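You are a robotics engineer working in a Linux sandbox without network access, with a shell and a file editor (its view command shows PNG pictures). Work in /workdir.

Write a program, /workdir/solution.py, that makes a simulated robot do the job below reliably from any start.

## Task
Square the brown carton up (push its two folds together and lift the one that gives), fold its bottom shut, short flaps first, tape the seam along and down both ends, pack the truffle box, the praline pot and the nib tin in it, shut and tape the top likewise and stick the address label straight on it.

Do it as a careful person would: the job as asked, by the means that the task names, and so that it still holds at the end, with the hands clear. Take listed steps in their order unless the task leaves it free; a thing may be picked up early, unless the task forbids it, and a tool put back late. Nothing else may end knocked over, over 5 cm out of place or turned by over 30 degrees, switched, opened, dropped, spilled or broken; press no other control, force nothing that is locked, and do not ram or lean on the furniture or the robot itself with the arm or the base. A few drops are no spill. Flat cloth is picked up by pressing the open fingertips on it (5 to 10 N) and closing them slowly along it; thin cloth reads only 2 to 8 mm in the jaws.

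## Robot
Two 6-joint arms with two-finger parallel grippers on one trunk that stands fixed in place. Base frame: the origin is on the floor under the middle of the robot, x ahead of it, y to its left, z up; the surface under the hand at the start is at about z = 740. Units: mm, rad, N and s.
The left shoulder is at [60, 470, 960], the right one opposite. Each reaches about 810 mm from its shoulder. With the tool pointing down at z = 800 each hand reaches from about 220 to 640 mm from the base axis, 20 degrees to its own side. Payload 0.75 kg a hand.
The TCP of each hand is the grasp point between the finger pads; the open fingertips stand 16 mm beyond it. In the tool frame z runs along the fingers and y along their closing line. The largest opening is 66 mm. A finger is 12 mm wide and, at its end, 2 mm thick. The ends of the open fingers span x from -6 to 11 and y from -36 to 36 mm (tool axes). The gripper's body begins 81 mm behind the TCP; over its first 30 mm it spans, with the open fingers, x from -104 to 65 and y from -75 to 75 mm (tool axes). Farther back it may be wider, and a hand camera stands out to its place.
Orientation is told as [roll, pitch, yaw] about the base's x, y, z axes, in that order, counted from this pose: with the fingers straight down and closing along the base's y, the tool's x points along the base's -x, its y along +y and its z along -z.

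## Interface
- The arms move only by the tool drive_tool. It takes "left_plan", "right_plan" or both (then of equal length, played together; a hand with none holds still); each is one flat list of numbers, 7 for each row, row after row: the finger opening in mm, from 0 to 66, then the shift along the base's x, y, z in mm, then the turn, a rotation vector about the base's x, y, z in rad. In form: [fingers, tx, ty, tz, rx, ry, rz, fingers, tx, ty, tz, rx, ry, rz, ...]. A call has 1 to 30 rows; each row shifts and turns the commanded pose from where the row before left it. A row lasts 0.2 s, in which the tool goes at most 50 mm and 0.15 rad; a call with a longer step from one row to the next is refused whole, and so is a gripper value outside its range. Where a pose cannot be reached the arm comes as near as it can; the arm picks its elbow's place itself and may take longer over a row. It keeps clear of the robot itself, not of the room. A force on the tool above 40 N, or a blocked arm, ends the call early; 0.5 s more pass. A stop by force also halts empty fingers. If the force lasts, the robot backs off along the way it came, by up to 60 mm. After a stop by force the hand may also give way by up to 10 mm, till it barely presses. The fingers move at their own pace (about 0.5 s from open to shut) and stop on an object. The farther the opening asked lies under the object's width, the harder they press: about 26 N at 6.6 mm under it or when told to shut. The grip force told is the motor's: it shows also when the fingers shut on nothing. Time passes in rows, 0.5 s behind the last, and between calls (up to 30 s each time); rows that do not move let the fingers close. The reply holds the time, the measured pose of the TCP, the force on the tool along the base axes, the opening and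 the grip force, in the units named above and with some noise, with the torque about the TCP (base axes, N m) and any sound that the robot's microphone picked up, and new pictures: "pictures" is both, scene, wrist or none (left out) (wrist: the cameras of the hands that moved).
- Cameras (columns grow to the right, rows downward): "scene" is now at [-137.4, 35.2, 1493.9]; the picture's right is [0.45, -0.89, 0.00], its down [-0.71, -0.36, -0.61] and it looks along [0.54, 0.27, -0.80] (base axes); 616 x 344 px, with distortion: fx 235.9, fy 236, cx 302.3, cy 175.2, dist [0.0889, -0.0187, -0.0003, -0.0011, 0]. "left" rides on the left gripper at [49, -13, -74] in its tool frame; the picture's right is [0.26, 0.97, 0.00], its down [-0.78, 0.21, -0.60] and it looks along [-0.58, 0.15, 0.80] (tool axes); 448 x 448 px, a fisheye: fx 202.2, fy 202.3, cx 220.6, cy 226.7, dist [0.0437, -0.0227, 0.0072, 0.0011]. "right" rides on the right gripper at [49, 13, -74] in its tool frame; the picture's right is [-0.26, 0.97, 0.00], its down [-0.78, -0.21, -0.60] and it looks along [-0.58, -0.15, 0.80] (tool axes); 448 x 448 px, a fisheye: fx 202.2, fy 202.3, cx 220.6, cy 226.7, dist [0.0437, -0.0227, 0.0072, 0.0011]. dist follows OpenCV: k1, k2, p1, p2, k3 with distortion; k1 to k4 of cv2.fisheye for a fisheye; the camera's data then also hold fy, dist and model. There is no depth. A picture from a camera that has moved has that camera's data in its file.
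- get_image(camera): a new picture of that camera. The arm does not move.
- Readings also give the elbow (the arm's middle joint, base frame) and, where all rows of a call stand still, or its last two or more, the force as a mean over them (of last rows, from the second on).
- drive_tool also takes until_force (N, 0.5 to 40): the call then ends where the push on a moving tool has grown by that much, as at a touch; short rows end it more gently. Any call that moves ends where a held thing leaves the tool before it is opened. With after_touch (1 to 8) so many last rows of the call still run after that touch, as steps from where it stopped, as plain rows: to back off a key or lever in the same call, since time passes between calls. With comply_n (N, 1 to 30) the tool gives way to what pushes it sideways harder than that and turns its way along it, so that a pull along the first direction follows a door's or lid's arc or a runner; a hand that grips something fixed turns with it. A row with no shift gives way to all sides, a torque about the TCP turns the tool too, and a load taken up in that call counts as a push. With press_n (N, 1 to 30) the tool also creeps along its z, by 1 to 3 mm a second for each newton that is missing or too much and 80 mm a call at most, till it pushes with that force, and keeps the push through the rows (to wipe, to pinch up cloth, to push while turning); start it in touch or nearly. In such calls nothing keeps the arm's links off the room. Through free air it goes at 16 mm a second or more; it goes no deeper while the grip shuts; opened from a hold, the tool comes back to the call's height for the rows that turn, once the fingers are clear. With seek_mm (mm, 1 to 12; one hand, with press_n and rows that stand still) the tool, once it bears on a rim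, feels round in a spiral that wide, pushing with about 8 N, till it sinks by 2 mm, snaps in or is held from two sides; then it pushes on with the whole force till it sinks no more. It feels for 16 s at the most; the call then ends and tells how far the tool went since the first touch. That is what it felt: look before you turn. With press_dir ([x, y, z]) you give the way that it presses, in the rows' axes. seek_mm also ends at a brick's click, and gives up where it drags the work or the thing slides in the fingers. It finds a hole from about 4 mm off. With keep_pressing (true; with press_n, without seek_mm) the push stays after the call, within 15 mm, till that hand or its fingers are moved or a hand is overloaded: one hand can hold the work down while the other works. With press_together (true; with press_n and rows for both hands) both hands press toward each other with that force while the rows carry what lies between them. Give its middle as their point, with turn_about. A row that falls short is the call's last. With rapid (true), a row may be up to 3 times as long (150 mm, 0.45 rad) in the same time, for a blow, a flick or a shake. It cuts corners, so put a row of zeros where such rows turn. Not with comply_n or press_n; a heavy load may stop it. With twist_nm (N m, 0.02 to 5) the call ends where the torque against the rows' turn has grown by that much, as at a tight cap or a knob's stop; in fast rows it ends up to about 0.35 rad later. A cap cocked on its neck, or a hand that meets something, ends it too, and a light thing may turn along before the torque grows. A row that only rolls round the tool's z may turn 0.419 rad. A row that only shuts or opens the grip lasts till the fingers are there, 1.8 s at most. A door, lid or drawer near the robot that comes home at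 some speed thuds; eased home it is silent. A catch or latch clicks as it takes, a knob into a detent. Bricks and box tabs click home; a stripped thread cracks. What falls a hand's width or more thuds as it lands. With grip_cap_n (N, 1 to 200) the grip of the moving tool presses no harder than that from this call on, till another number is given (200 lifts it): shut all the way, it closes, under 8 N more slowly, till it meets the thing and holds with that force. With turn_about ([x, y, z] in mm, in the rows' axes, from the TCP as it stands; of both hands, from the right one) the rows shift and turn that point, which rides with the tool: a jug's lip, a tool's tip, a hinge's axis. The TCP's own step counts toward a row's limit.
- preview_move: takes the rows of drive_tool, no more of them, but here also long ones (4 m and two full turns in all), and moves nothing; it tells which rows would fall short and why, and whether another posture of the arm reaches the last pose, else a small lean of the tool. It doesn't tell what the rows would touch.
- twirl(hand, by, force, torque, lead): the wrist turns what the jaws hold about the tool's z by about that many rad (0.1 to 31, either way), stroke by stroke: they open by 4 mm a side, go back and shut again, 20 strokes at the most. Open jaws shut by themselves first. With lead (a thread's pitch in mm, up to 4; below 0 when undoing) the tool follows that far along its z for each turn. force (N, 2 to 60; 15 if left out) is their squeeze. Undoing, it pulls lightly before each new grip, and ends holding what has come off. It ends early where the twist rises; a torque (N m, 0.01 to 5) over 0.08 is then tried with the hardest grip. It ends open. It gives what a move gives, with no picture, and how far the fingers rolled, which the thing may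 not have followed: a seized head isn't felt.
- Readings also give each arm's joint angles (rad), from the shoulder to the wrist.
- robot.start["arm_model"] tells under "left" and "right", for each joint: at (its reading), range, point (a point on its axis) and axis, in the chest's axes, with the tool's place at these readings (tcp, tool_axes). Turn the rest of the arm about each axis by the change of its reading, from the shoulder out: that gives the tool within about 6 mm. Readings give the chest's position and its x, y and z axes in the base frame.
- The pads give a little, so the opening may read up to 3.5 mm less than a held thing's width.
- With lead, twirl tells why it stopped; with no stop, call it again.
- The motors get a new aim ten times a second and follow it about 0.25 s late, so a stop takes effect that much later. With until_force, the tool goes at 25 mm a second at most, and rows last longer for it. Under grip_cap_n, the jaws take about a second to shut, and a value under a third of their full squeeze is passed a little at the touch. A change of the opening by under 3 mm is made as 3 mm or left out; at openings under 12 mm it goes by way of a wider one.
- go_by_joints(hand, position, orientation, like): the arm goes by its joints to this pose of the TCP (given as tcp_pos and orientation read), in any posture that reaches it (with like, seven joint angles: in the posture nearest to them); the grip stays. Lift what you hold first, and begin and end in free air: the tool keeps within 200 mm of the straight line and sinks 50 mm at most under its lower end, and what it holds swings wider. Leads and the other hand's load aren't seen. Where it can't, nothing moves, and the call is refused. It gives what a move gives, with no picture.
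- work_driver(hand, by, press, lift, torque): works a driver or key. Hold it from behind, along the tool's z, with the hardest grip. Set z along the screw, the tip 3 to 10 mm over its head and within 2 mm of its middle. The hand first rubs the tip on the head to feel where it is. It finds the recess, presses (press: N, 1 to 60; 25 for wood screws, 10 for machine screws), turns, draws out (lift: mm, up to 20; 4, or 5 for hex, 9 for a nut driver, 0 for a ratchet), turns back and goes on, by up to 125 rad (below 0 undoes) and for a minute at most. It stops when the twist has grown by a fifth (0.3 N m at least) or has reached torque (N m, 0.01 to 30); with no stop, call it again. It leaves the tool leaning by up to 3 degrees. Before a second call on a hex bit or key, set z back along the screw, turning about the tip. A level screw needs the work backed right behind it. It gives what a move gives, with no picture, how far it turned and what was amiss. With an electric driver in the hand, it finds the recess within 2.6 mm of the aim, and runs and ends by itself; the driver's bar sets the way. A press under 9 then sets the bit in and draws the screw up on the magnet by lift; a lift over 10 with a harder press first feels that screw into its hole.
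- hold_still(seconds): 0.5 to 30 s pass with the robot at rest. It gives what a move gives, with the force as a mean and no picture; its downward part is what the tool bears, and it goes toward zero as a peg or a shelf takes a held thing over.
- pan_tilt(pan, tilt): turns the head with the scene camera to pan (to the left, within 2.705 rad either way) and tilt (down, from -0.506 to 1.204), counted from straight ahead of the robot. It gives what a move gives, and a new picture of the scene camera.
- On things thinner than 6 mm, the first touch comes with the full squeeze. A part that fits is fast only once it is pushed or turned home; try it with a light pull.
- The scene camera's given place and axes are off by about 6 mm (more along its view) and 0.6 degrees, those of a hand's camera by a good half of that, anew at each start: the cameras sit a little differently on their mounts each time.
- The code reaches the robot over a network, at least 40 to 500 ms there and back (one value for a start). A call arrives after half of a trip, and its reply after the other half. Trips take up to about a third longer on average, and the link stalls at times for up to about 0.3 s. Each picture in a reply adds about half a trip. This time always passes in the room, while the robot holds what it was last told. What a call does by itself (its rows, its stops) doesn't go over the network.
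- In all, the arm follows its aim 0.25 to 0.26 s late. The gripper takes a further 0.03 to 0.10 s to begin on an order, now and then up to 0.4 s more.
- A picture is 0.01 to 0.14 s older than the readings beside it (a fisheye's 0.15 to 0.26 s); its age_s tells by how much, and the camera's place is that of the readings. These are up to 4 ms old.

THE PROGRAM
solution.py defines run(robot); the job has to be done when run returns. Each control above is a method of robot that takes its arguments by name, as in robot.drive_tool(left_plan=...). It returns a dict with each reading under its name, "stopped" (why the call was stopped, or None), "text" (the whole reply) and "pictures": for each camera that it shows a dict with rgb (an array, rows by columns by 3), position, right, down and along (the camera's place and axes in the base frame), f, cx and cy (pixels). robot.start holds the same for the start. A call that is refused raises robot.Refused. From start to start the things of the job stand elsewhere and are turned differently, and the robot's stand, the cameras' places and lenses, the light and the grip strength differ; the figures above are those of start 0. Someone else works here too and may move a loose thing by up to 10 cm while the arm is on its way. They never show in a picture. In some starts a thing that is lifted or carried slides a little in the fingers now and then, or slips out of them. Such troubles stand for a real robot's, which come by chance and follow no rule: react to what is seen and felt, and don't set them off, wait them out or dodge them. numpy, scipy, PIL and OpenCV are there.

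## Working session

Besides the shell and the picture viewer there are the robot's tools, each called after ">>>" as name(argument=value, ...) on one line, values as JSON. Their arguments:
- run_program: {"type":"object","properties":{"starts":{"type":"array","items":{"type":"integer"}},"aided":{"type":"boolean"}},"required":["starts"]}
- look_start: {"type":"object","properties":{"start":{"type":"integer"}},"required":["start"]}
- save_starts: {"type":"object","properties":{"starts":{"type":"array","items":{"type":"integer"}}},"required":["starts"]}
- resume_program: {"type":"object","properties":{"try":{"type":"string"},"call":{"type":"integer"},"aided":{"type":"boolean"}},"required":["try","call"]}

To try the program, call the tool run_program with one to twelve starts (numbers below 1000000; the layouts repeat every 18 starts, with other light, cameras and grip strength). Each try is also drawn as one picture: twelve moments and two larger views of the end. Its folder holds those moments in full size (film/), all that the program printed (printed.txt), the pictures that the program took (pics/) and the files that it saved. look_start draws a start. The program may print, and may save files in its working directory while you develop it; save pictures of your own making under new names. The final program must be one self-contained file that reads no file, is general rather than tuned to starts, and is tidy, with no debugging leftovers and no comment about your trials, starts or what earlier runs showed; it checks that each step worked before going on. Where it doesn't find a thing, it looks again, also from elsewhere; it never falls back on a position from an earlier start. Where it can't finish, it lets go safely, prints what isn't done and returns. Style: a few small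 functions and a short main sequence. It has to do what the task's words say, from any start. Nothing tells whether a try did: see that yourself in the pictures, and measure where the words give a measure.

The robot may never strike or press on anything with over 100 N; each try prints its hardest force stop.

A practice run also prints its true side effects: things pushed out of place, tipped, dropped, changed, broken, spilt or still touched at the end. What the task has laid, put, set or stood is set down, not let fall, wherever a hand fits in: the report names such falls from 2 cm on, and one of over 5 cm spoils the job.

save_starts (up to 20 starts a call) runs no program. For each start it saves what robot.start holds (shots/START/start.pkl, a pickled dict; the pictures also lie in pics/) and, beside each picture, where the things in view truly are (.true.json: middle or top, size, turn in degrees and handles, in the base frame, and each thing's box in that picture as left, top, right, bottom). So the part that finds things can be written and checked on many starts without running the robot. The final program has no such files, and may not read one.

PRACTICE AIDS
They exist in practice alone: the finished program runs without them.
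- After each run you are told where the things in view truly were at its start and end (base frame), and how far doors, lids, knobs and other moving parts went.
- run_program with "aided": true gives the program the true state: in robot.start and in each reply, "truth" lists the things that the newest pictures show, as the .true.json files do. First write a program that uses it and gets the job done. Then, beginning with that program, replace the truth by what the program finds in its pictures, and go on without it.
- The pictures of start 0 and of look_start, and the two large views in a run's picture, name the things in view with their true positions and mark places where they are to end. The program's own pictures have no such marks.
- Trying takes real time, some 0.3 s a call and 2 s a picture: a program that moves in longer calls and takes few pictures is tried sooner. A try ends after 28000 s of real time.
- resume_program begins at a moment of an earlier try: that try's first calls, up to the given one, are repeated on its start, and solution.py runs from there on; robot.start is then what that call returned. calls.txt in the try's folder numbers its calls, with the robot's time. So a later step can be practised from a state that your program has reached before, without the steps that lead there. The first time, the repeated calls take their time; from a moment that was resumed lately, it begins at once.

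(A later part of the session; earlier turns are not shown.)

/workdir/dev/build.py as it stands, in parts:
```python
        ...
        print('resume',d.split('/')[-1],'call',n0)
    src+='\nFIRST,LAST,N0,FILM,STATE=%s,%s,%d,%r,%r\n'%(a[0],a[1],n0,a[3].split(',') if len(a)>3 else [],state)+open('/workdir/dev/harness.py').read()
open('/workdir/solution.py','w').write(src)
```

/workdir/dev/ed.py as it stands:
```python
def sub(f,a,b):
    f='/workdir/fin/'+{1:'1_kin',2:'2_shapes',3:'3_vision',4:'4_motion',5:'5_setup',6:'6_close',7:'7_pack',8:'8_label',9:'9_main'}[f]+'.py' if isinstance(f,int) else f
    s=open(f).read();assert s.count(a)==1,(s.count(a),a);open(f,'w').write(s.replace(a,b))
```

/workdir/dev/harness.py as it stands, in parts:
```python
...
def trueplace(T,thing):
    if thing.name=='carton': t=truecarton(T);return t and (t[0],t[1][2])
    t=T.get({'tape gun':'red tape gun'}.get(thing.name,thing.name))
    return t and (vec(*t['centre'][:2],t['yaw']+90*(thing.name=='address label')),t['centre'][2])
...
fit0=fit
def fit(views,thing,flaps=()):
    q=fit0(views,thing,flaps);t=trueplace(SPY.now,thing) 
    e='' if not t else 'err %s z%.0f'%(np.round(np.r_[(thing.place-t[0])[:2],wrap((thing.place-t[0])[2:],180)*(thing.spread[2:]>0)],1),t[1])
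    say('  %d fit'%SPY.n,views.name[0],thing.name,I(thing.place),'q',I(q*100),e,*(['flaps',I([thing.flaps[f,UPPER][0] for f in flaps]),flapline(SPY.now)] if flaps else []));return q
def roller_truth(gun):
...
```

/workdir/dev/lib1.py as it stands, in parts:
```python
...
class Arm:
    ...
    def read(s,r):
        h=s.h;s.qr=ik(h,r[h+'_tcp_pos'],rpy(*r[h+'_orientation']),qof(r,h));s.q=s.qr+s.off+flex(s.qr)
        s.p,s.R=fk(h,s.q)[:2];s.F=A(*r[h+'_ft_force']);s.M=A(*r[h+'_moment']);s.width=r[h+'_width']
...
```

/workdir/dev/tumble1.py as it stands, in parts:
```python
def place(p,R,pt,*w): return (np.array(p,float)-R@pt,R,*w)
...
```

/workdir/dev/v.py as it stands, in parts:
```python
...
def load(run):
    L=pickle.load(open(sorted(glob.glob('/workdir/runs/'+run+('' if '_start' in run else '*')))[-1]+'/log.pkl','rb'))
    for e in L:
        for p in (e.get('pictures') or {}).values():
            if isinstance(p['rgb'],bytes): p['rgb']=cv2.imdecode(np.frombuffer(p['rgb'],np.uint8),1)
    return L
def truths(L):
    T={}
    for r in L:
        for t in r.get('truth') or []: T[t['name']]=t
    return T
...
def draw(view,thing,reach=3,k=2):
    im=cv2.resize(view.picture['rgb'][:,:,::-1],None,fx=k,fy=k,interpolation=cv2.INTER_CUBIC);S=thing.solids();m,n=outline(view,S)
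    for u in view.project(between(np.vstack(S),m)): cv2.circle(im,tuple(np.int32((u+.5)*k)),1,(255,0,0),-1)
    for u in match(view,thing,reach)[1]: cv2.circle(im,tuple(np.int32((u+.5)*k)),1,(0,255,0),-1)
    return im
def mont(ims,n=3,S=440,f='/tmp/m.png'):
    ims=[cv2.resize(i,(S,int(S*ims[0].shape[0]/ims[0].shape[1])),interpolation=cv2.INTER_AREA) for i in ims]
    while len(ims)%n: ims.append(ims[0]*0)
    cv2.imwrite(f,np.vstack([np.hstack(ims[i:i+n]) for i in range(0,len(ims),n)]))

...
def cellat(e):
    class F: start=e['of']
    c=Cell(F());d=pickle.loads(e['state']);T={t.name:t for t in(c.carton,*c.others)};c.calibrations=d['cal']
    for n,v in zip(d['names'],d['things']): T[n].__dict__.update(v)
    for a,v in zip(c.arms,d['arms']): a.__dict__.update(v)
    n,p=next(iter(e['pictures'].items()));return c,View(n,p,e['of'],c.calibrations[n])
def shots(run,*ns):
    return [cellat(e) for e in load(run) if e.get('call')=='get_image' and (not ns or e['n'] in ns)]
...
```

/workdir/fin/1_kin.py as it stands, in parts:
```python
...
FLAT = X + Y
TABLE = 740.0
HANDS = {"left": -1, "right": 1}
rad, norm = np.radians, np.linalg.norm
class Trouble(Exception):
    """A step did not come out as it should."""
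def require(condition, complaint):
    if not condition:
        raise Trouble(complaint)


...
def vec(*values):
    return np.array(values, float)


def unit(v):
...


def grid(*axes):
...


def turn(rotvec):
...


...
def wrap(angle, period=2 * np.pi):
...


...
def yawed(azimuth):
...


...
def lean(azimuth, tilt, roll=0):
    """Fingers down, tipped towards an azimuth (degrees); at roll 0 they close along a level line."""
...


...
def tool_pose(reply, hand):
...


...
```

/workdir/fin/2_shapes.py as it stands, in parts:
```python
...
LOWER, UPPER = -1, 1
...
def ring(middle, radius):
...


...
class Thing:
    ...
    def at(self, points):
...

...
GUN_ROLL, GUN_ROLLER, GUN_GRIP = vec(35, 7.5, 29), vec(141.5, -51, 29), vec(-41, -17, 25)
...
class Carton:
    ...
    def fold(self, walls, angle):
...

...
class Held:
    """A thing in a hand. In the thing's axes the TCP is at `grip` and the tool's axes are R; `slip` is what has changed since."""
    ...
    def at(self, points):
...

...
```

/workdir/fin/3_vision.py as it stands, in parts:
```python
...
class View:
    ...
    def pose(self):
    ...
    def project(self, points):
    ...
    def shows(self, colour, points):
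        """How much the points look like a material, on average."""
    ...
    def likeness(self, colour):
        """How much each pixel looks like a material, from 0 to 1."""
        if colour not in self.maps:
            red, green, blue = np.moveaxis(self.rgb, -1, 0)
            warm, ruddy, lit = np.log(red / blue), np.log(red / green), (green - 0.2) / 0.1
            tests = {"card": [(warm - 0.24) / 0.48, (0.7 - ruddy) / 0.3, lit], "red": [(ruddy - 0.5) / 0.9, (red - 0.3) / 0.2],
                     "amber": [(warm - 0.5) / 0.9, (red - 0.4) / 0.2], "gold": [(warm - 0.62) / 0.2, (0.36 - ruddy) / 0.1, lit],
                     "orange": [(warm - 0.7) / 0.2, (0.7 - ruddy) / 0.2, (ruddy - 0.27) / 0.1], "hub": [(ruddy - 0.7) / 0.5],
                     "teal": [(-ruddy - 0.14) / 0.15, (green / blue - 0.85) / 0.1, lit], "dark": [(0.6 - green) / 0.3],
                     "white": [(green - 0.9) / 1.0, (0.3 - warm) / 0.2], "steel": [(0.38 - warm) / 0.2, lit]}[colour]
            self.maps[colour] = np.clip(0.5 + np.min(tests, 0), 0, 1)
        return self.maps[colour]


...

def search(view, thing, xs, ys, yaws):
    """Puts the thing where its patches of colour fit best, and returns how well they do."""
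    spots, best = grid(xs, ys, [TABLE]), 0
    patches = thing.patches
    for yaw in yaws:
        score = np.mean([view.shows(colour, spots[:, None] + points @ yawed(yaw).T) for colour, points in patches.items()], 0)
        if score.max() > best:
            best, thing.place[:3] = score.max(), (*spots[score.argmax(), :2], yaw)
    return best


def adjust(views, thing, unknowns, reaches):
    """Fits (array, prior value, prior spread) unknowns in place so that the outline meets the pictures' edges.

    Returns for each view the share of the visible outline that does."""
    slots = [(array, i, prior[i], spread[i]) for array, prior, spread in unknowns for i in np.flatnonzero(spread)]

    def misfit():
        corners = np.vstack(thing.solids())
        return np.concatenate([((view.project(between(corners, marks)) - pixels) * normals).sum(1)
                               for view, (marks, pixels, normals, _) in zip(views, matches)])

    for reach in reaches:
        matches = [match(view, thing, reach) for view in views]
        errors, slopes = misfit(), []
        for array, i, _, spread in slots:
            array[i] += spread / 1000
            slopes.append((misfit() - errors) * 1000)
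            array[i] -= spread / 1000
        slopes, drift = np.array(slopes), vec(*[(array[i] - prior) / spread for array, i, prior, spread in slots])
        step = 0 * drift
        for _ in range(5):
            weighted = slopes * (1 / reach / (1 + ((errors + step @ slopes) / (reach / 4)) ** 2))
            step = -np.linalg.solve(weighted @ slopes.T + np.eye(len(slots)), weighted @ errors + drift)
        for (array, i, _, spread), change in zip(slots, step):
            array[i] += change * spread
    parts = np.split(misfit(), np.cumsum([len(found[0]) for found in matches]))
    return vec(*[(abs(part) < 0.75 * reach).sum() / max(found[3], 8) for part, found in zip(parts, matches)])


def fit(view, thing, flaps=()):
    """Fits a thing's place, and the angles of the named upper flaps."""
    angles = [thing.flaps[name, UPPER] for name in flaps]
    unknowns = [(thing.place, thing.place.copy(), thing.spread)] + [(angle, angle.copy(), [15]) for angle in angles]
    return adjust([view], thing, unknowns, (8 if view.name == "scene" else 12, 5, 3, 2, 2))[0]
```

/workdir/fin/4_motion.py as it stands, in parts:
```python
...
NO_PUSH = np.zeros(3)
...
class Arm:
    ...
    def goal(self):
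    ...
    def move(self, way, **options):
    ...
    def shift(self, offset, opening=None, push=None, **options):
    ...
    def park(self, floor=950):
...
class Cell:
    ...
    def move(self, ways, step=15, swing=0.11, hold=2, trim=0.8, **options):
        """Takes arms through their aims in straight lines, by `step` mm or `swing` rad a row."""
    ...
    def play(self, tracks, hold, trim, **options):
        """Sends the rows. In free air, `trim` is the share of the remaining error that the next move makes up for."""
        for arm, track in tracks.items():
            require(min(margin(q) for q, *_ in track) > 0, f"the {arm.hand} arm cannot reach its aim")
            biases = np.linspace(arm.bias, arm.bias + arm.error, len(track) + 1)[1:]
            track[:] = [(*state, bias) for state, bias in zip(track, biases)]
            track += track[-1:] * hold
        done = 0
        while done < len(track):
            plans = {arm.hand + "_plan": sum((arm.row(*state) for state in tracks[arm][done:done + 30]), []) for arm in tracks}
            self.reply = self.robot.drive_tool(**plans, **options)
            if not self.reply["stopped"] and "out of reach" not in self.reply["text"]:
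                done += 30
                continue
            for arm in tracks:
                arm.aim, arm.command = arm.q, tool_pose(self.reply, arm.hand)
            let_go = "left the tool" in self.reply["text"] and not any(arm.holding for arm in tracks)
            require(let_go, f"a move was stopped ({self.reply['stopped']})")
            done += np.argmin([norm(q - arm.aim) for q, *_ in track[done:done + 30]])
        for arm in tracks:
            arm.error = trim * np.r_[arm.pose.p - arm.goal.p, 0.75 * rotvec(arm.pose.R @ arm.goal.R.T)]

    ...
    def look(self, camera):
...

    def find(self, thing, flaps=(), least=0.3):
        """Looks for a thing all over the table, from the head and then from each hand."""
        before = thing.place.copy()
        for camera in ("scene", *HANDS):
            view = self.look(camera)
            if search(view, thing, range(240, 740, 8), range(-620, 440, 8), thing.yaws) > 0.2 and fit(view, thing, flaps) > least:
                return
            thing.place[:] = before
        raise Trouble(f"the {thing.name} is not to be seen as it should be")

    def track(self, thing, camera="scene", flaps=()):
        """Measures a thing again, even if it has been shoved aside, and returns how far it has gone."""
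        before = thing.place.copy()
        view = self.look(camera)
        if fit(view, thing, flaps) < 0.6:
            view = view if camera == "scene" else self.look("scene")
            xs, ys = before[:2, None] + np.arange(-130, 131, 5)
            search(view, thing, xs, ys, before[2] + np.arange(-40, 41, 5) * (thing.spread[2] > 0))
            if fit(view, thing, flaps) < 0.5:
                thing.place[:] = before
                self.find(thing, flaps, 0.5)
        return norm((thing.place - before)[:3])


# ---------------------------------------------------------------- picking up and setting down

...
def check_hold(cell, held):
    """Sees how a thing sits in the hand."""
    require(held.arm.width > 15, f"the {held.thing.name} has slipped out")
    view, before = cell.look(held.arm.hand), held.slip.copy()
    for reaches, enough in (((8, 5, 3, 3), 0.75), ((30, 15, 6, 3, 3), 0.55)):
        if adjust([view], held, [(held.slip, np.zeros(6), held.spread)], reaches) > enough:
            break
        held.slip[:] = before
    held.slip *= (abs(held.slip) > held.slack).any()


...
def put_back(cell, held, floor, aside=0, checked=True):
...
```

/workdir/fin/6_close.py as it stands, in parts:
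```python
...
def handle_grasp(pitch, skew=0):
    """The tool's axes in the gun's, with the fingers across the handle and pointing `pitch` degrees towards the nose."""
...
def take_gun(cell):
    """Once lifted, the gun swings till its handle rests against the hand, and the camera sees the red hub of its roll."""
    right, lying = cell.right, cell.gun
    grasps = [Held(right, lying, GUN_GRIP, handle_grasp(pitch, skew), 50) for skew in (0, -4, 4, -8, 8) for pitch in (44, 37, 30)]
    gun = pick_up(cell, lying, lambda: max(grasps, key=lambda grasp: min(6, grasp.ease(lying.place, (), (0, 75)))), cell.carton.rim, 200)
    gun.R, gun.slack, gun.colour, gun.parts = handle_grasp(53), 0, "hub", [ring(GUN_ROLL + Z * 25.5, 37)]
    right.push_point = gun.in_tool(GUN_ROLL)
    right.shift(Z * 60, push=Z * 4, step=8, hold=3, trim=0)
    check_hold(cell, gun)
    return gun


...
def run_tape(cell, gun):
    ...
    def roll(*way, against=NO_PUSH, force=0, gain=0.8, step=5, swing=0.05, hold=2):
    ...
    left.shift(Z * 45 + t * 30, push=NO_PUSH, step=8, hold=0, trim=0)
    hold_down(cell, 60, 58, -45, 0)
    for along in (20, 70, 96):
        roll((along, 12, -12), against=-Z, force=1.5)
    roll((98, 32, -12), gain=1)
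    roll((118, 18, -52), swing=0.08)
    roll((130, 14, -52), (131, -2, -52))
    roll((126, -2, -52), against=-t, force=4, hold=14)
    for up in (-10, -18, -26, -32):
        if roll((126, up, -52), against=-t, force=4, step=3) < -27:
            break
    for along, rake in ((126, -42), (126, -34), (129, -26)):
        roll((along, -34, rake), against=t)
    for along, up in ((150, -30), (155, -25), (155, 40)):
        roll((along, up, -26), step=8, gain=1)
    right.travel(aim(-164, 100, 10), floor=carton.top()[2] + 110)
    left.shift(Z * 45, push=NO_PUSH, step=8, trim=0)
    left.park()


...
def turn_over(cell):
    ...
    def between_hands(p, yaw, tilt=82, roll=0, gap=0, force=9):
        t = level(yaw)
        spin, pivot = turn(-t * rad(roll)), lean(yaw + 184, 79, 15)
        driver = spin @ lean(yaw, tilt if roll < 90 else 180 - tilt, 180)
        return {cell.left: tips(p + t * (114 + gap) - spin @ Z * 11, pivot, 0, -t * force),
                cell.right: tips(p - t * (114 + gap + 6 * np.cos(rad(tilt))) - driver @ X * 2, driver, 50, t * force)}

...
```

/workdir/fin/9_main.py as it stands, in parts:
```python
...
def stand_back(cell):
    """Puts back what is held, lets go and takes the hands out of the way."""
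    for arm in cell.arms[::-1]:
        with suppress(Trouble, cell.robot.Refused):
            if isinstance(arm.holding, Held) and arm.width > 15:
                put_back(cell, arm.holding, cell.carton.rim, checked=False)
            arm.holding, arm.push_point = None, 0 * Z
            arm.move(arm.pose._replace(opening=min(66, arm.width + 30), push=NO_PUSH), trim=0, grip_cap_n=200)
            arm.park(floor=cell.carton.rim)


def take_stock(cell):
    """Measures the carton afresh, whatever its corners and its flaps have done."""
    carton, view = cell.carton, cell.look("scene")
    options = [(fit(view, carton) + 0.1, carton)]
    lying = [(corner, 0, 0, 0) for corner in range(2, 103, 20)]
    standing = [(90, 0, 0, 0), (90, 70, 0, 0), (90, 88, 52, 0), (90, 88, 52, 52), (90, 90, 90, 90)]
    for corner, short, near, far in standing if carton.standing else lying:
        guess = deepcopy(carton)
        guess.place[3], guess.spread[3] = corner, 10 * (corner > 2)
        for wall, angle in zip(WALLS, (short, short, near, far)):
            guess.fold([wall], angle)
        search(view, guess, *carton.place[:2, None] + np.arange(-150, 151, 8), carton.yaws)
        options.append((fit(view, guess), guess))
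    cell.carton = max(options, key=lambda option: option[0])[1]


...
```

```bash
cd /workdir; cat dev/ed.py; python3 - <<'E'
exec(open('dev/ed.py').read())
sub(4,'''            for arm in tracks:
                arm.aim, arm.command = arm.q, tool_pose(self.reply, arm.hand)
            let_go = "left the tool" in self.reply["text"] and not any(arm.holding for arm in tracks)
            require(let_go, f"a move was stopped ({self.reply['stopped']})")
''','''            for arm, track in tracks.items():
                arm.aim, arm.command, arm.bias, arm.error = arm.q, tool_pose(self.reply, arm.hand), np.zeros(6), np.zeros(6)
                track[:] = [(*state, arm.bias) for *state, _ in track]
            let_go = "left the tool" in self.reply["text"] and not any(arm.holding for arm in tracks)
            require(let_go, self.reply["stopped"] or "a pose is out of reach")
''')
sub(4,'''            if search(view, thing, range(240, 740, 8), range(-620, 440, 8), thing.yaws) > 0.2 and fit(view, thing, flaps) > least:
''','''            if search(view, thing, range(240, 740, 8), range(-620, 440, 8), thing.yaws, flaps) > least:
''')
sub(4,'''            search(view, thing, xs, ys, before[2] + np.arange(-40, 41, 5) * (thing.spread[2] > 0))
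            if fit(view, thing, flaps) < 0.5:
''','''            if search(view, thing, xs, ys, before[2] + np.unique(np.arange(-40, 41, 5) * (thing.spread[2] > 0)), flaps) < 0.5:
''')
sub(4,'''    """Sees how a thing sits in the hand."""
    require(held.arm.width > 15, f"the {held.thing.name} has slipped out")
    view, before = cell.look(held.arm.hand), held.slip.copy()
    for reaches, enough in (((8, 5, 3, 3), 0.75), ((30, 15, 6, 3, 3), 0.55)):
        if adjust([view], held, [(held.slip, np.zeros(6), held.spread)], reaches) > enough:
            break
        held.slip[:] = before
    held.slip *= (abs(held.slip) > held.slack).any()
''','''    """Sees how far a thing has swung and slid between the fingers, and returns whether that could be made out."""
    require(held.arm.width > 15, f"the {held.thing.name} has slipped out")
    view, hinge = cell.look(held.arm.hand), np.r_[held.R[:, 1], 0, 0, 0]
    before, options = held.slip.copy(), [(0.5, held.slip.copy())]
    for swing, reaches in ((0, (8, 5, 3, 3)), *[(swing, (30, 15, 6, 3, 3)) for swing in (0, 0.2, -0.2, 0.4)]):
        held.slip[:] = before + hinge * swing
        options.append((adjust([view], held, [(held.slip, hinge * (hinge @ held.slip), held.spread)], reaches)[0], held.slip.copy()))
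        if options[-1][0] > 0.75:
            break
    share, slip = max(options, key=lambda option: option[0])
    held.slip[:] = slip * (abs(slip) > held.slack).any()
    return share > 0.5
''')
s=open('fin/3_vision.py').read()
a=s.index('def search(');b=s.index('def adjust(')
s=s[:a]+s[b:].rstrip('\n')+'''


def search(view, thing, xs, ys, yaws, flaps=()):
    """Fits a thing from wherever its patches of colour suit the picture, keeps the best place and returns that fit's share."""
    spots, patches, guesses = grid(xs, ys, [TABLE]), thing.patches, []
    for yaw in yaws:
        score = np.mean([view.shows(colour, spots[:, None] + points @ yawed(yaw).T) for colour, points in patches.items()], 0)
        guess = deepcopy(thing)
        guess.place[:3] = *spots[score.argmax(), :2], yaw
        guesses.append((score.max(), guess))
    best = max(score for score, _ in guesses)
    thing.place[:] = max((guess for guess in guesses if guess[0] >= 0.85 * best), key=lambda guess: guess[0] + fit(view, guess[1], flaps))[1].place
    return fit(view, thing, flaps) * (best > 0.2)


'''
open('fin/3_vision.py','w').write(s)
sub(9,'''        search(view, guess, *carton.place[:2, None] + np.arange(-150, 151, 8), carton.yaws)
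        options.append((fit(view, guess), guess))
''','''        options.append((search(view, guess, *carton.place[:2, None] + np.arange(-150, 151, 8), carton.yaws), guess))
''')
sub(9,'''        with suppress(Trouble, cell.robot.Refused):
            if isinstance(arm.holding, Held) and arm.width > 15:
                put_back(cell, arm.holding, cell.carton.rim, checked=False)
            arm.holding, arm.push_point = None, 0 * Z
            arm.move(arm.pose._replace(opening=min(66, arm.width + 30), push=NO_PUSH), trim=0, grip_cap_n=200)
            arm.park(floor=cell.carton.rim)
''','''        arm.error[:3] = (arm.pose.p - arm.goal.p) * (not arm.push.any() or isinstance(arm.holding, Held))
        with suppress(Trouble, cell.robot.Refused):
            if isinstance(arm.holding, Held) and arm.width > 15:
                put_back(cell, arm.holding, cell.carton.rim, checked=False)
        arm.holding, arm.push_point = None, 0 * Z
        with suppress(Trouble, cell.robot.Refused):
            arm.move(arm.pose._replace(opening=min(66, arm.width + 30), push=NO_PUSH), trim=0, grip_cap_n=200)
        with suppress(Trouble, cell.robot.Refused):
            arm.park(floor=cell.carton.rim)
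''')
sub(6,'lean(yaw + 184, 79, 15)','lean(yaw + 184, 77, -55)')
sub(6,'''    right.shift(Z * 60, push=Z * 4, step=8, hold=3, trim=0)
    check_hold(cell, gun)
''','''    right.shift(Z * 60, push=Z * 4, step=8, hold=3, trim=0)
    require(check_hold(cell, gun), "the tape gun does not sit in the hand as it should")
''')
sub(6,'''    check_hold(cell, gun)
    steady.slip''','''    require(check_hold(cell, gun), "the tape gun does not sit in the hand as it should")
    steady.slip''')
sub(6,'''    for up in (-10, -18, -26, -32):
        if roll((126, up, -52), against=-t, force=4, step=3) < -27:
            break
    for along, rake in ((126, -42), (126, -34), (129, -26)):
        roll((along, -34, rake), against=t)''','''    for up in (-10, -18, -25, -31, -35):
        if roll((126, up, -52), against=-t, force=4, step=3) < -30:
            break
    for along, rake in ((126, -42), (126, -34), (129, -26)):
        roll((along, -35, rake), against=t)''')
E
python3 - <<'E'
exec(open('/workdir/dev/v.py').read())
import time
for run,ns in (('078_start5',(174,182,190,223)),('076_start6',(175,468)),('077_start4',(184,))):
    for c,v in shots(run,*ns):
        g=Held(c.right,c.gun,GUN_GRIP,handle_grasp(53),50);g.slack,g.colour,g.parts=0,'hub',[ring(GUN_ROLL+Z*25.5,37)]
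        c.look=lambda h:v;t=time.time();f=adjust
        def adjust(*a,f=f):
            q=f(*a);print('  ',np.round(q*100),np.round(a[1].slip*[57,57,57,1,1,1]),end='');return q
        ok=check_hold(c,g);adjust=f;print('\n',run,ok,np.round(g.slip*[57,57,57,1,1,1]),'%.1f'%(time.time()-t))
E
```

```text
def sub(f,a,b):
    f='/workdir/fin/'+{1:'1_kin',2:'2_shapes',3:'3_vision',4:'4_motion',5:'5_setup',6:'6_close',7:'7_pack',8:'8_label',9:'9_main'}[f]+'.py' if isinstance(f,int) else f
    s=open(f).read();assert s.count(a)==1,(s.count(a),a);open(f,'w').write(s.replace(a,b))
   [4.] [-0.  0.  0.  1. -0.  1.]   [35.] [-0. -7.  7.  3. -0. -3.]   [100.] [ -0. -22.   2.   3.  -0.  -2.]
 078_start5 True [ -0. -22.   2.   3.  -0.  -2.] 0.1
   [12.] [-0. -1.  4. -1. -0. -2.]   [33.] [-0. -6.  6.  2. -0. -4.]   [100.] [ -0. -21.   1.   2.  -0.  -2.]
 078_start5 True [ -0. -21.   1.   2.  -0.  -2.] 0.1
   [4.] [-0. -0.  0. -0.  0. -0.]   [38.] [-0. -7.  6.  2. -0. -4.]   [100.] [ -0. -21.   1.   2.  -0.  -2.]
 078_start5 True [ -0. -21.   1.   2.  -0.  -2.] 0.1
   [4.] [-0.  0.  0.  1.  0.  1.]   [100.] [ -0. -20.   1.   6.  -0.  -2.]
 078_start5 True [ -0. -20.   1.   6.  -0.  -2.] 0.0
   [58.] [-0. -1.  2.  2. -0. -4.]   [62.] [-0. -1.  2.  2. -0. -4.]   [52.] [-0. -4.  1.  0. -0. -2.]   [62.] [-0. -1.  2.  2. -0. -5.]   [37.] [  0. -20.  -3.   1.   0.   2.]
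 076_start6 True [-0. -1.  2.  2. -0. -4.] 0.1
   [56.] [-0. -1.  2.  2. -0. -2.]   [56.] [-0. -1.  2.  2. -0. -2.]   [52.] [ 0. -3.  2.  1. -0. -1.]   [58.] [-0. -0.  2.  2. -0. -3.]   [36.] [  0. -20.  -4.   2.   0.   2.]
 076_start6 True [-0. -0.  2.  2. -0. -3.] 0.1
   [67.] [ 0. -1.  1.  1. -0. -4.]   [69.] [ 0. -0.  1.  1. -0. -4.]   [65.] [ 0. -1.  1.  0. -0. -4.]   [65.] [ 0. -0.  1.  1. -0. -4.]   [29.] [  0. -19.  -4.  -1.   0.   2.]
 077_start4 True [ 0. -0.  1.  1. -0. -4.] 0.1
```

```bash
cd /workdir; python3 - <<'E'
exec(open('/workdir/dev/v.py').read())
ims=[]
for run,ns in (('078_start5',(174,)),('076_start6',(175,468))):
    for c,v in shots(run,*ns):
        g=Held(c.right,c.gun,GUN_GRIP,handle_grasp(53),50);g.slack,g.colour,g.parts=0,'hub',[ring(GUN_ROLL+Z*25.5,37)]
        c.look=lambda h:v;check_hold(c,g);im=draw(v,g);u=(v.project(g.at(GUN_ROLL))*2).astype(int);u=np.clip(u,220,676);ims.append(im[u[1]-220:u[1]+220,u[0]-220:u[0]+220])
mont(ims,3,420)
E
grep -h "held" runs/07[678]*/log.txt | grep roller | sed 's/.*held \[\([0-9]*\)\].*/\1/' | sort -n | uniq -c | awk '{printf "%s:%s ",$2,$1}'
```

```text
4:11 12:1 33:4 35:3 38:4 50:1 52:1 54:1 56:1 58:7 60:2 62:5 67:1 69:2 71:3 73:4 75:3 77:4 79:4 81:1 83:3 85:9 88:8 90:6 92:12 94:10 96:20 98:30 100:382 102:1 103:1 
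```

View /tmp/m.png

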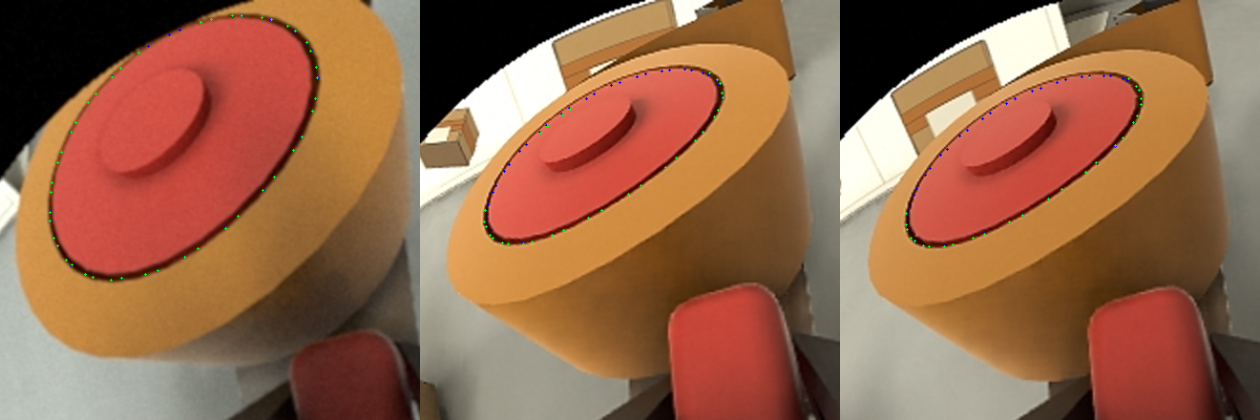

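```bash
cd /workdir; cat > dev/hub.py <<'E'
exec(open('/workdir/dev/v.py').read())
for run in sys.argv[1:]:
    L=load(run);Q=[];E=[];g=None;now={}
    for e in L:
        now={t['name']:t for t in e.get('truth') or []} or now
        if e.get('call')!='get_image' or not e['tag'].startswith('check_hold') or not ('take_gun' in e['tag'] or 'roll' in e['tag'] or 'run_tape' in e['tag']): continue
        c,v=cellat(e)
        if 'take_gun' in e['tag']: g=Held(c.right,c.gun,GUN_GRIP,handle_grasp(53),50);g.slack,g.colour,g.parts=0,'hub',[ring(GUN_ROLL+Z*25.5,37)]
        g.arm=c.right;c.look=lambda h:v;check_hold(c,g)
        Q.append(adjust([v],copy(g),[(g.slip,g.slip.copy(),g.spread/100)],(3,))[0]);t=now.get('red tape gun')
        if t and 'handles' in t and 'take_gun' not in e['tag']:
            C=vec(*t['centre']);d=unit(C-t['handles'][0]);w=g.at(Z)-g.at(0*Z);w=unit(w-d*(d@w));G=np.c_[d,np.cross(w,d),w]@turn(-Z*rad(10.3))
            E.append((g.at(GUN_ROLLER)-C-G@(GUN_ROLLER*FLAT))@c.carton.pose[1])
    print(run,len(Q),'min q',np.sort(Q)[:3],'err',np.mean(E,0).round(1),np.std(E,0).round(1))
E
R="076_start6 077_start4 077_start9 078_start8 078_start11 078_start15 078_start5"; python3 dev/hub.py $R; python3 - <<'E'
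exec(open('/workdir/dev/ed.py').read())
sub(3,''' "hub": [(ruddy - 0.7) / 0.5],
''','''
                     "hub": [np.maximum(ruddy - 0.7, 2 * ruddy - warm - 0.4) / 0.5],
''')
E
python3 dev/hub.py $R
```

```text
076_start6 47 min q [0.56 0.56 0.62] err [2.4 1.6 1.8] [1.8 1.1 0.9]
077_start4 95 min q [0.58 0.62 0.65] err [-2.  -5.5  0.8] [2.  1.1 2. ]
077_start9 48 min q [0.6  0.65 0.71] err [-3.3  4.6  0.4] [2.6 1.1 2.6]
078_start8 56 min q [0.83 0.83 0.83] err [-1.2 -4.3  2.2] [1.1 1.  1.5]
078_start11 56 min q [0.96 0.98 0.98] err [-4.1 -8.5  0.8] [1.1 1.4 2.1]
078_start15 28 min q [0.83 0.92 0.92] err [-3.7 -1.3  0.6] [1.7 1.  2. ]
078_start5 38 min q [0.71 0.79 1.  ] err [ 1.7  2.6 -0.1] [1.6 0.9 2.9]
076_start6 47 min q [0.98 0.98 1.  ] err [2.3 1.8 1.8] [1.7 0.9 0.9]
077_start4 95 min q [0.65 0.65 0.67] err [-2.1 -5.4  0.8] [2.  1.1 2. ]
077_start9 48 min q [1. 1. 1.] err [-3.4  4.7  0.4] [2.6 1.  2.6]
078_start8 56 min q [1. 1. 1.] err [-1.2 -4.2  2.1] [1.1 0.9 1.6]
078_start11 56 min q [1. 1. 1.] err [-4.1 -8.4  0.8] [1.1 1.3 2.1]
078_start15 28 min q [1. 1. 1.] err [-3.7 -1.2  0.5] [1.7 0.9 2.1]
078_start5 38 min q [1. 1. 1.] err [ 1.7  2.6 -0.1] [1.6 0.9 2.9]
```

```bash
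cd /workdir; sed -i 's/2 \* ruddy - warm - 0.4)/2 * ruddy - warm - 0.27)/' fin/3_vision.py; python3 dev/hub.py 077_start4 078_start5; cat > dev/srch.py <<'E'
exec(open('/workdir/dev/v.py').read())
rng=np.random.default_rng(0)
for run in sys.argv[1:]:
    L=load(run);n=bad=0;t0=time.time();o=''
    for e in L:
        if e.get('call')!='get_image' or 'scene' not in e['pictures'] or not e['tag'].startswith('track'): continue
        c,v=cellat(e);c.look=lambda h:v
        if not c.calibrations['scene'].any(): continue
        things=[c.carton]+(c.others if 'drag' in e['tag'] else c.goods if 'pack_next' in e['tag'] else [])
        for T in things if rng.random()<.4 else ():
            if fit(v,T)<.6: continue
            good=T.place.copy();T.place[:3]+=rng.uniform(-1,1,3)*(60,60,20*(T.spread[2]>0));n+=1
            try: c.track(T)
            except Trouble: pass
            d=(T.place-good)[:3];d[2]=wrap(d[2],180)
            if norm(d)>6: bad+=1;o+=' | %d %s %s %s'%(e['n'],e['tag'][6:],T.name,d.round())
            T.place[:]=good
    print(run,n,bad,'%.1fs each'%((time.time()-t0)/n),o)
E
python3 dev/srch.py 076_start6 077_start4 077_start9 078_start8 078_start11 078_start15 078_start5
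```

```text
077_start4 95 min q [0.6  0.63 0.71] err [-2.2 -5.2  0.7] [2. 1. 2.]
078_start5 38 min q [1. 1. 1.] err [ 1.6  2.7 -0.1] [1.6 0.9 2.9]
076_start6 44 6 0.3s each  | 66 drag_into_place nib tin [-83.  39.   0.] | 81 drag_into_place truffle box [-42.  -6.  -1.] | 81 drag_into_place nib tin [-16. -52.   0.] | 295 pack_next nib tin [-51. -49.   0.] | 355 pack_next nib tin [-60. -32.   0.] | 470 come_to carton [  6. -11.  -0.]
077_start4 30 1 0.2s each  | 642 tape_seam carton [-8. -5.  5.]
077_start9 116 5 0.1s each  | 106 drag_into_place truffle box [-29.   8.  -2.] | 116 drag_into_place truffle box [31. -7. -0.] | 166 drag_into_place praline pot [6. 2. 0.] | 168 drag_into_place nib tin [ 34. -37.   0.] | 265 release_long_flaps carton [  8. -10.  -1.]
078_start8 44 3 0.2s each  | 269 check_tape carton [-8. 10. -0.] | 366 pack_next nib tin [22. 55.  0.] | 405 pack_next carton [ 4.  4. -7.]
078_start11 41 1 0.3s each  | 348 pack_next nib tin [-46. -31.   0.]
078_start15 17 0 0.3s each 
078_start5 39 2 0.3s each  | 73 drag_into_place nib tin [ 52. -36.   0.] | 427 pack_next nib tin [-65.  -9.   0.]
```

```bash
cd /workdir; cat > /tmp/t.py <<'E'
exec(open('/workdir/dev/v.py').read())
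ims=[]
for run,n,name,d in (('076_start6',66,'nib tin',(-60,40,0)),('076_start6',295,'nib tin',(-51,-49,0)),('078_start11',348,'nib tin',(-46,-31,0)),('078_start8',366,'nib tin',(22,55,0)),('076_start6',81,'truffle box',(-42,-6,0)),('077_start9',116,'truffle box',(31,-7,0))):
    (c,v),=shots(run,n);T=[t for t in c.others if t.name==name][0];q0=fit(v,T);good=T.place.copy();T.place+=d;q=fit(v,T)
    u=(v.project(T.at(0*Z))*4).astype(int);im=draw(v,T,2,4);ims.append(im[u[1]-120:u[1]+80,u[0]-130:u[0]+130])
    print(run,n,name,q0,q,(T.place-good).round(),{k:v.shows(k,T.at(P)) for k,P in T.patches.items()},end=' ');T.place[:]=good;print({k:v.shows(k,T.at(P)) for k,P in T.patches.items()})
mont(ims,6,230)
E
python3 /tmp/t.py
```

```text
076_start6 66 nib tin 0.7288135593220338 0.9285714285714286 [-83.  35.   0.] {'teal': np.float32(0.0)} {'teal': np.float32(0.415228)}
076_start6 295 nib tin 0.7457627118644068 0.7142857142857143 [-65. -59.   0.] {'teal': np.float32(0.0)} {'teal': np.float32(0.42099434)}
078_start11 348 nib tin 0.7966101694915254 0.5 [-48. -35.   0.] {'teal': np.float32(0.0)} {'teal': np.float32(0.38235626)}
078_start8 366 nib tin 0.6585365853658537 0.5689655172413793 [17. 55.  0.] {'teal': np.float32(0.026737103)} {'teal': np.float32(0.6706708)}
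076_start6 81 truffle box 1.0 1.0 [-2. -0.  0.] {'red': np.float32(0.97547734)} {'red': np.float32(0.9670338)}
077_start9 116 truffle box 1.0 1.0 [ 1. -0.  0.] {'red': np.float32(0.92480713)} {'red': np.float32(0.92678404)}
```

View /tmp/m.png

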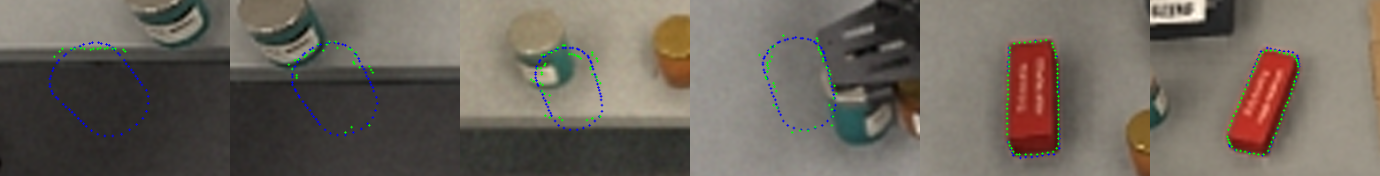

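```bash
cd /workdir; cat > /tmp/t.py <<'E'
exec(open('/workdir/dev/v.py').read())
full=np.vstack([ring(Z*z,27) for z in (6,30,54)])
for run in '076_start6 076_start3 077_start4 077_start9 078_start8 078_start11 078_start5'.split():
    o=run;lo={}
    for e in load(run):
        if e.get('call')!='get_image' or not e['tag'].startswith('track') or not ('pick_up' in e['tag'] or 'pack_next' in e['tag'] or 'label' in e['tag']): continue
        c,v=cellat(e)
        for T in [c.carton]+c.others:
            if v.name!='scene' and norm(T.place[:2]-getattr(c,v.name).pose.p[:2])>(120 if T.name in('tape gun','address label') else 45): continue
            q=fit(v,T)
            if q<.6: continue
            s=np.mean([v.shows(k,vec(*T.place[:2],TABLE)+P@yawed(T.place[2]).T) for k,P in T.patches.items()])
            if v.name=='scene': lo[T.name[:4]]=min(lo.get(T.name[:4],1),round(float(s),2))
            else: o+=' %s:%s q%.0f s%.0f'%(v.name[0],T.name[:4],q*100,s*100)+('/%.0f'%(100*v.shows('teal',T.at(full))) if T.name=='nib tin' else '')
    print(o,lo)
E
python3 /tmp/t.py
```

```text
076_start6 r:tape q72 s100 l:truf q89 s91 r:truf q100 s71 l:pral q86 s98 r:pral q75 s97 l:nib  q86 s42/21 r:nib  q75 s22/19 r:tape q64 s100 {'cart': 0.62, 'truf': 0.97, 'pral': 0.98, 'nib ': 0.32, 'tape': 0.32, 'addr': 0.82}
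076_start3 r:tape q65 s95 l:truf q88 s85 r:truf q100 s82 l:pral q75 s97 r:pral q75 s97 l:nib  q95 s53/30 {'cart': 0.64, 'truf': 0.96, 'pral': 0.89, 'nib ': 0.71, 'tape': 0.73, 'addr': 0.74}
077_start4 r:tape q72 s100 r:tape q67 s100 l:truf q100 s100 r:truf q100 s74 l:pral q82 s98 r:pral q75 s97 l:nib  q75 s55/28 r:nib  q77 s63/31 r:tape q67 s100 r:tape q67 s100 {'cart': 0.56, 'truf': 0.94, 'pral': 0.99, 'nib ': 0.56, 'tape': 0.17, 'addr': 0.78}
077_start9 r:tape q66 s93 l:truf q100 s100 r:truf q100 s73 l:pral q75 s99 r:pral q67 s93 l:nib  q93 s74/29 r:nib  q89 s51/22 r:tape q66 s99 l:addr q83 s75 {'cart': 0.56, 'truf': 0.92, 'pral': 0.92, 'nib ': 0.81, 'tape': 0.09, 'addr': 0.91}
078_start8 r:tape q62 s98 l:truf q100 s100 r:truf q97 s83 l:pral q79 s97 r:pral q79 s97 l:nib  q77 s68/28 r:nib  q82 s22/12 r:tape q63 s100 {'cart': 0.6, 'truf': 0.94, 'pral': 0.79, 'nib ': 0.51, 'tape': 0.11, 'addr': 0.71}
078_start11 r:tape q63 s100 l:truf q100 s95 r:truf q100 s81 l:pral q79 s97 r:pral q71 s98 l:nib  q82 s44/23 r:nib  q93 s44/27 r:tape q62 s100 {'cart': 0.65, 'truf': 0.89, 'pral': 0.98, 'nib ': 0.34, 'tape': 0.98, 'addr': 0.72}
078_start5 r:tape q65 s93 l:truf q100 s99 r:truf q100 s83 l:pral q79 s97 r:pral q70 s96 l:nib  q81 s21/9 r:nib  q66 s24/11 {'cart': 0.72, 'truf': 0.94, 'pral': 0.98, 'nib ': 0.31, 'tape': 0.73, 'addr': 0.73}
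```

```bash
cd /workdir; cat > /tmp/t.py <<'E'
exec(open('/workdir/dev/v.py').read())
ims=[]
for run in '078_start8 078_start11'.split():
    for e in load(run):
        if e.get('call')=='get_image' and e['tag']=='track<pick_up':
            c,v=cellat(e)
            for T in [c.gun]+c.goods[:1]*(run=='078_start8'):
                if norm(T.place[:2]-getattr(c,v.name).pose.p[:2])<60 and v.name=='right' and T.name!='truffle box' and not (T is c.gun and e['n']>400):
                    print(run,e['n'],T.name,fit(v,T));ims.append(draw(v,T,2,2))
mont(ims,4,400)
E
python3 /tmp/t.py
```

```text
078_start8 186 tape gun 0.616822429906542
078_start11 176 tape gun 0.6276595744680851
```

View /tmp/m.png

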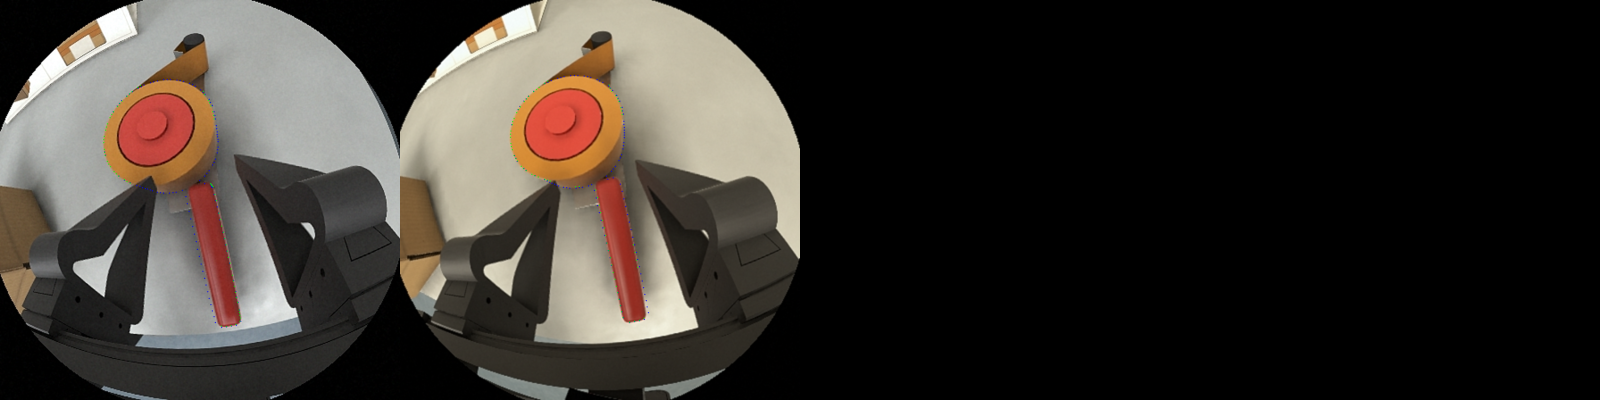

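```bash
cd /workdir; python3 - <<'E'
exec(open('/workdir/dev/ed.py').read())
s=open('fin/3_vision.py').read()
a=s.index('def fit(')
s=s[:a]+'''def colour_score(view, patches, spots, yaw):
    """How well a thing's patches of colour would suit the picture at each of the spots."""
    return np.mean([view.shows(colour, spots[:, None] + points @ yawed(yaw).T) for colour, points in patches.items()], 0)


def fit(view, thing, flaps=()):
    """Fits a thing's place and the angles of the named upper flaps, and returns the share of its outline that is seen there."""
    angles = [thing.flaps[name, UPPER] for name in flaps]
    for _ in range(3):
        before = thing.place.copy()
        unknowns = [(thing.place, before, thing.spread)] + [(angle, angle.copy(), [15]) for angle in angles]
        share, = adjust([view], thing, unknowns, (8 if view.name == "scene" else 12, 5, 3, 2, 2))
        if norm((thing.place - before)[:3]) < 8:
            break
    return share * (colour_score(view, thing.patches, vec(*thing.place[:2], TABLE)[None], thing.place[2])[0] > 0.1)


def search(view, thing, xs, ys, yaws, flaps=()):
    """Fits a thing from wherever its colours suit the picture, and keeps the best place."""
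    spots, patches, guesses = grid(xs, ys, [TABLE]), thing.patches, {}
    for yaw in yaws:
        guess, score = deepcopy(thing), colour_score(view, patches, spots, yaw)
        guess.place[:3], guesses[guess] = (*spots[score.argmax(), :2], yaw), score.max()
    likely = [guess for guess, score in guesses.items() if score >= 0.85 * max(guesses.values())]
    thing.place[:] = max(likely, key=lambda guess: guesses[guess] + fit(view, guess, flaps)).place
    return fit(view, thing, flaps) * (max(guesses.values()) > 0.2)


'''
open('fin/3_vision.py','w').write(s)
sub(4,'if fit(view, thing, flaps) < 0.6:','if fit(view, thing, flaps) < (0.6 if camera == "scene" else 0.45):')
sub('dev/harness.py',"    q=fit0(views,thing,flaps);t=trueplace(SPY.now,thing) \n","    q=fit0(views,thing,flaps);t=trueplace(SPY.now,thing)\n    if sys._getframe(1).f_code.co_name=='<lambda>': return q\n")
E
python3 dev/srch.py 076_start6 077_start4 077_start9 078_start8 078_start11 078_start15 078_start5
cat > /tmp/t.py <<'E'
exec(open('/workdir/dev/v.py').read())
for c,v in shots('078_start8',109): 
    c.look=lambda h:v;c.track(c.carton);print(c.carton.place)
for run in '074_start1 074_start2 076_start3 076_start6 077_start4 077_start7 077_start9 078_start8 078_start11 078_start15 078_start5'.split():
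    L=load(run);T=truths(L[:75]);e=[e for e in L if e.get('tag')=='find<calibrate'][0];c,v=cellat(e);c.look=lambda h:v;o=run;t0=time.time()
    for t in c.others:
        c.find(t);r=T[{'tape gun':'red tape gun'}.get(t.name,t.name)];o+=' %s%s'%(t.name[:3],np.round([*(t.place[:2]-r['centre'][:2]),wrap(t.place[2]-r['yaw']-90*(t.name=='address label'),180)*(not t.round)]).astype(int).tolist())
    print(o,'%.0fs'%(time.time()-t0))
E
python3 /tmp/t.py
```

```text
076_start6 44 1 0.4s each  | 66 drag_into_place truffle box [38.  6.  0.]
077_start4 30 0 0.3s each 
077_start9 116 1 0.1s each  | 152 drag_into_place truffle box [33. -8. -0.]
078_start8 44 0 0.2s each 
078_start11 41 1 0.2s each  | 109 square_up carton [-51.   3.   1.]
078_start15 17 0 0.2s each 
078_start5 39 1 0.4s each  | 427 pack_next nib tin [-68. -25.   0.]
[ 383.73 -185.34   88.23   91.62]Traceback (most recent call last):
  File "/tmp/t.py", line 5, in <module>
    L=load(run);T=truths(L[:75]);e=[e for e in L if e.get('tag')=='find<calibrate'][0];c,v=cellat(e);c.look=lambda h:v;o=run;t0=time.time()
                                   ~~~~~~~~~~~~~~~~~~~~~~~~~~~~~~~~~~~~~~~~~~~~~~~~^^^
IndexError: list index out of range
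```

```bash
cd /workdir; python3 - <<'E'
exec(open('/workdir/dev/ed.py').read())
s=open('fin/3_vision.py').read()
a=s.index('def colour_score(')
s=s[:a]+'''def colour_score(view, thing, shifts=0 * Z):
    """How well a thing's patches of colour suit the picture, at its place or at each of the shifts from there."""
    spots, R = vec(*thing.place[:2], TABLE) + shifts[..., None, :], yawed(thing.place[2])
    return np.mean([view.shows(colour, spots + points @ R.T) for colour, points in thing.patches.items()], 0)


def fit(view, thing, flaps=()):
    """Fits a thing's place and the angles of the named upper flaps, and returns the share of its outline that is seen there."""
    angles = [thing.flaps[name, UPPER] for name in flaps]
    for _ in range(3):
        before = thing.place.copy()
        unknowns = [(thing.place, before, thing.spread)] + [(angle, angle.copy(), [15]) for angle in angles]
        share, = adjust([view], thing, unknowns, (8 if view.name == "scene" else 12, 5, 3, 2, 2))
        if norm((thing.place - before)[:3]) < 8:
            break
    return share * (colour_score(view, thing) > 0.1)


def search(view, thing, spots, yaws, flaps=()):
    """Fits a thing where it was, and in case of doubt also from those spots and yaws at which its colours suit the picture."""
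    starts = {deepcopy(thing): 0 for _ in yaws}
    share = fit(view, thing, flaps)
    if share > 0.9:
        return share
    for guess, yaw in zip(starts, yaws):
        guess.place[:3] = 0, 0, yaw
        scores = colour_score(view, guess, spots)
        guess.place[:2], starts[guess] = spots[scores.argmax(), :2], scores.max()
    merits = {guess: fit(view, guess, flaps) + colour_score(view, guess) for guess in starts if starts[guess] >= 0.85 * max(starts.values())}
    best = max(merits, key=merits.get)
    if merits[best] < share + colour_score(view, thing) + 0.1:
        return share
    thing.place[:] = best.place
    for name in flaps:
        thing.fold([name], best.flaps[name, UPPER][0])
    return fit(view, thing, flaps)


'''
open('fin/3_vision.py','w').write(s)
s=open('fin/4_motion.py').read()
a=s.index('    def find(');b=s.index('# ---------------------------------------------------------------- picking')
s=s[:a]+'''    def find(self, thing, flaps=(), least=0.3):
        """Looks for a thing all over the table, from the head and then from each hand."""
        before = thing.place.copy()
        for camera in ("scene", *HANDS):
            if search(self.look(camera), thing, grid(range(240, 740, 8), range(-620, 440, 8), [0]), thing.yaws, flaps) > least:
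                return
            thing.place[:] = before
        raise Trouble(f"the {thing.name} is not to be seen as it should be")

    def track(self, thing, camera="scene", flaps=()):
        """Measures a thing again, even if it has been shoved aside, and returns how far it has gone."""
        before = thing.place.copy()
        yaws = before[2] + np.unique(np.arange(-40, 41, 5) * (thing.spread[2] > 0))
        if search(self.look(camera), thing, around(before), yaws, flaps) < 0.5:
            thing.place[:] = before
            self.find(thing, flaps, 0.5)
        return norm((thing.place - before)[:3])


'''+s[b:]
open('fin/4_motion.py','w').write(s)
sub(3,'def search(','''def around(place):
    return grid(range(-130, 131, 5), range(-130, 131, 5), [0]) + place[:3] * FLAT


def search(''')
sub(9,'''    carton, view = cell.carton, cell.look("scene")
''','''    carton, view = cell.carton, cell.look("scene")
''')
sub(9,"search(view, guess, *carton.place[:2, None] + np.arange(-150, 151, 8), carton.yaws)","search(view, guess, around(carton.place), carton.yaws)")
sub('dev/harness.py',"=='<lambda>': return q","=='<dictcomp>' or sys._getframe(1).f_locals.get('thing',thing) is not thing: return q")
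E
python3 --version; python3 dev/srch.py 076_start6 077_start4 077_start9 078_start8 078_start11 078_start15 078_start5
cat > /tmp/t.py <<'E'
exec(open('/workdir/dev/v.py').read())
for run in '076_start3 076_start6 077_start4 077_start7 077_start9 078_start8 078_start11 078_start15 078_start5'.split():
    L=load(run);T=truths(L[:75]);e=[e for e in L if e.get('call')=='get_image' and 'calibrate' in e['tag']][-1];c,v=cellat(e);c.look=lambda h:v;o=run;t0=time.time()
    for t in c.others:
        t.place[:]=0;c.find(t);r=T[{'tape gun':'red tape gun'}.get(t.name,t.name)];o+=' %s%s'%(t.name[:3],np.round([*(t.place[:2]-r['centre'][:2]),wrap(t.place[2]-r['yaw']-90*(t.name=='address label'),180)*(not t.round)]).astype(int).tolist())
    print(o,'%.0fs'%(time.time()-t0))
E
python3 /tmp/t.py
```

```text
Python 3.13.15
076_start6 44 0 0.4s each 
077_start4 30 0 0.3s each 
077_start9 116 0 0.1s each 
078_start8 44 0 0.3s each 
078_start11 41 0 0.3s each 
078_start15 17 0 0.2s each 
078_start5 39 0 0.4s each 
076_start3 tru[12, 2, 1] pra[9, 1, 0] nib[11, 2, 0] tap[18, -1, 0] add[14, 3, 1] 2s
076_start6 tru[1, 2, 1] pra[-3, 1, 0] nib[1, 1, 0] tap[3, 7, 0] add[0, 3, 0] 2s
077_start4 tru[-3, 5, 1] pra[-5, 4, 0] nib[-3, 2, 0] tap[7, 8, 1] add[-1, 7, 0] 2s
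077_start7 tru[-2, -2, 0] pra[-10, -3, 0] nib[-3, -2, 0] tap[-3, 0, 0] add[-4, -3, 0] 2s
077_start9 tru[-4, -1, 0] pra[-12, -2, 0] nib[-3, -2, 0] tap[0, -1, 0] add[-6, -2, 1] 2s
078_start8 tru[2, 4, 1] pra[-2, 1, 0] nib[4, 4, 0] tap[8, 6, -1] add[0, 5, 1] 2s
078_start11 tru[6, 3, -1] pra[1, 4, 0] nib[5, 2, 0] tap[14, 7, 0] add[4, 4, 0] 2s
078_start15 tru[2, 0, 1] pra[-3, -1, 0] nib[1, 0, 0] tap[4, 4, 0] add[0, 1, 1] 2s
078_start5 tru[-5, 6, 1] pra[-9, 3, 0] nib[-6, 6, 0] tap[2, 4, 0] add[-5, 7, 0] 2s
```

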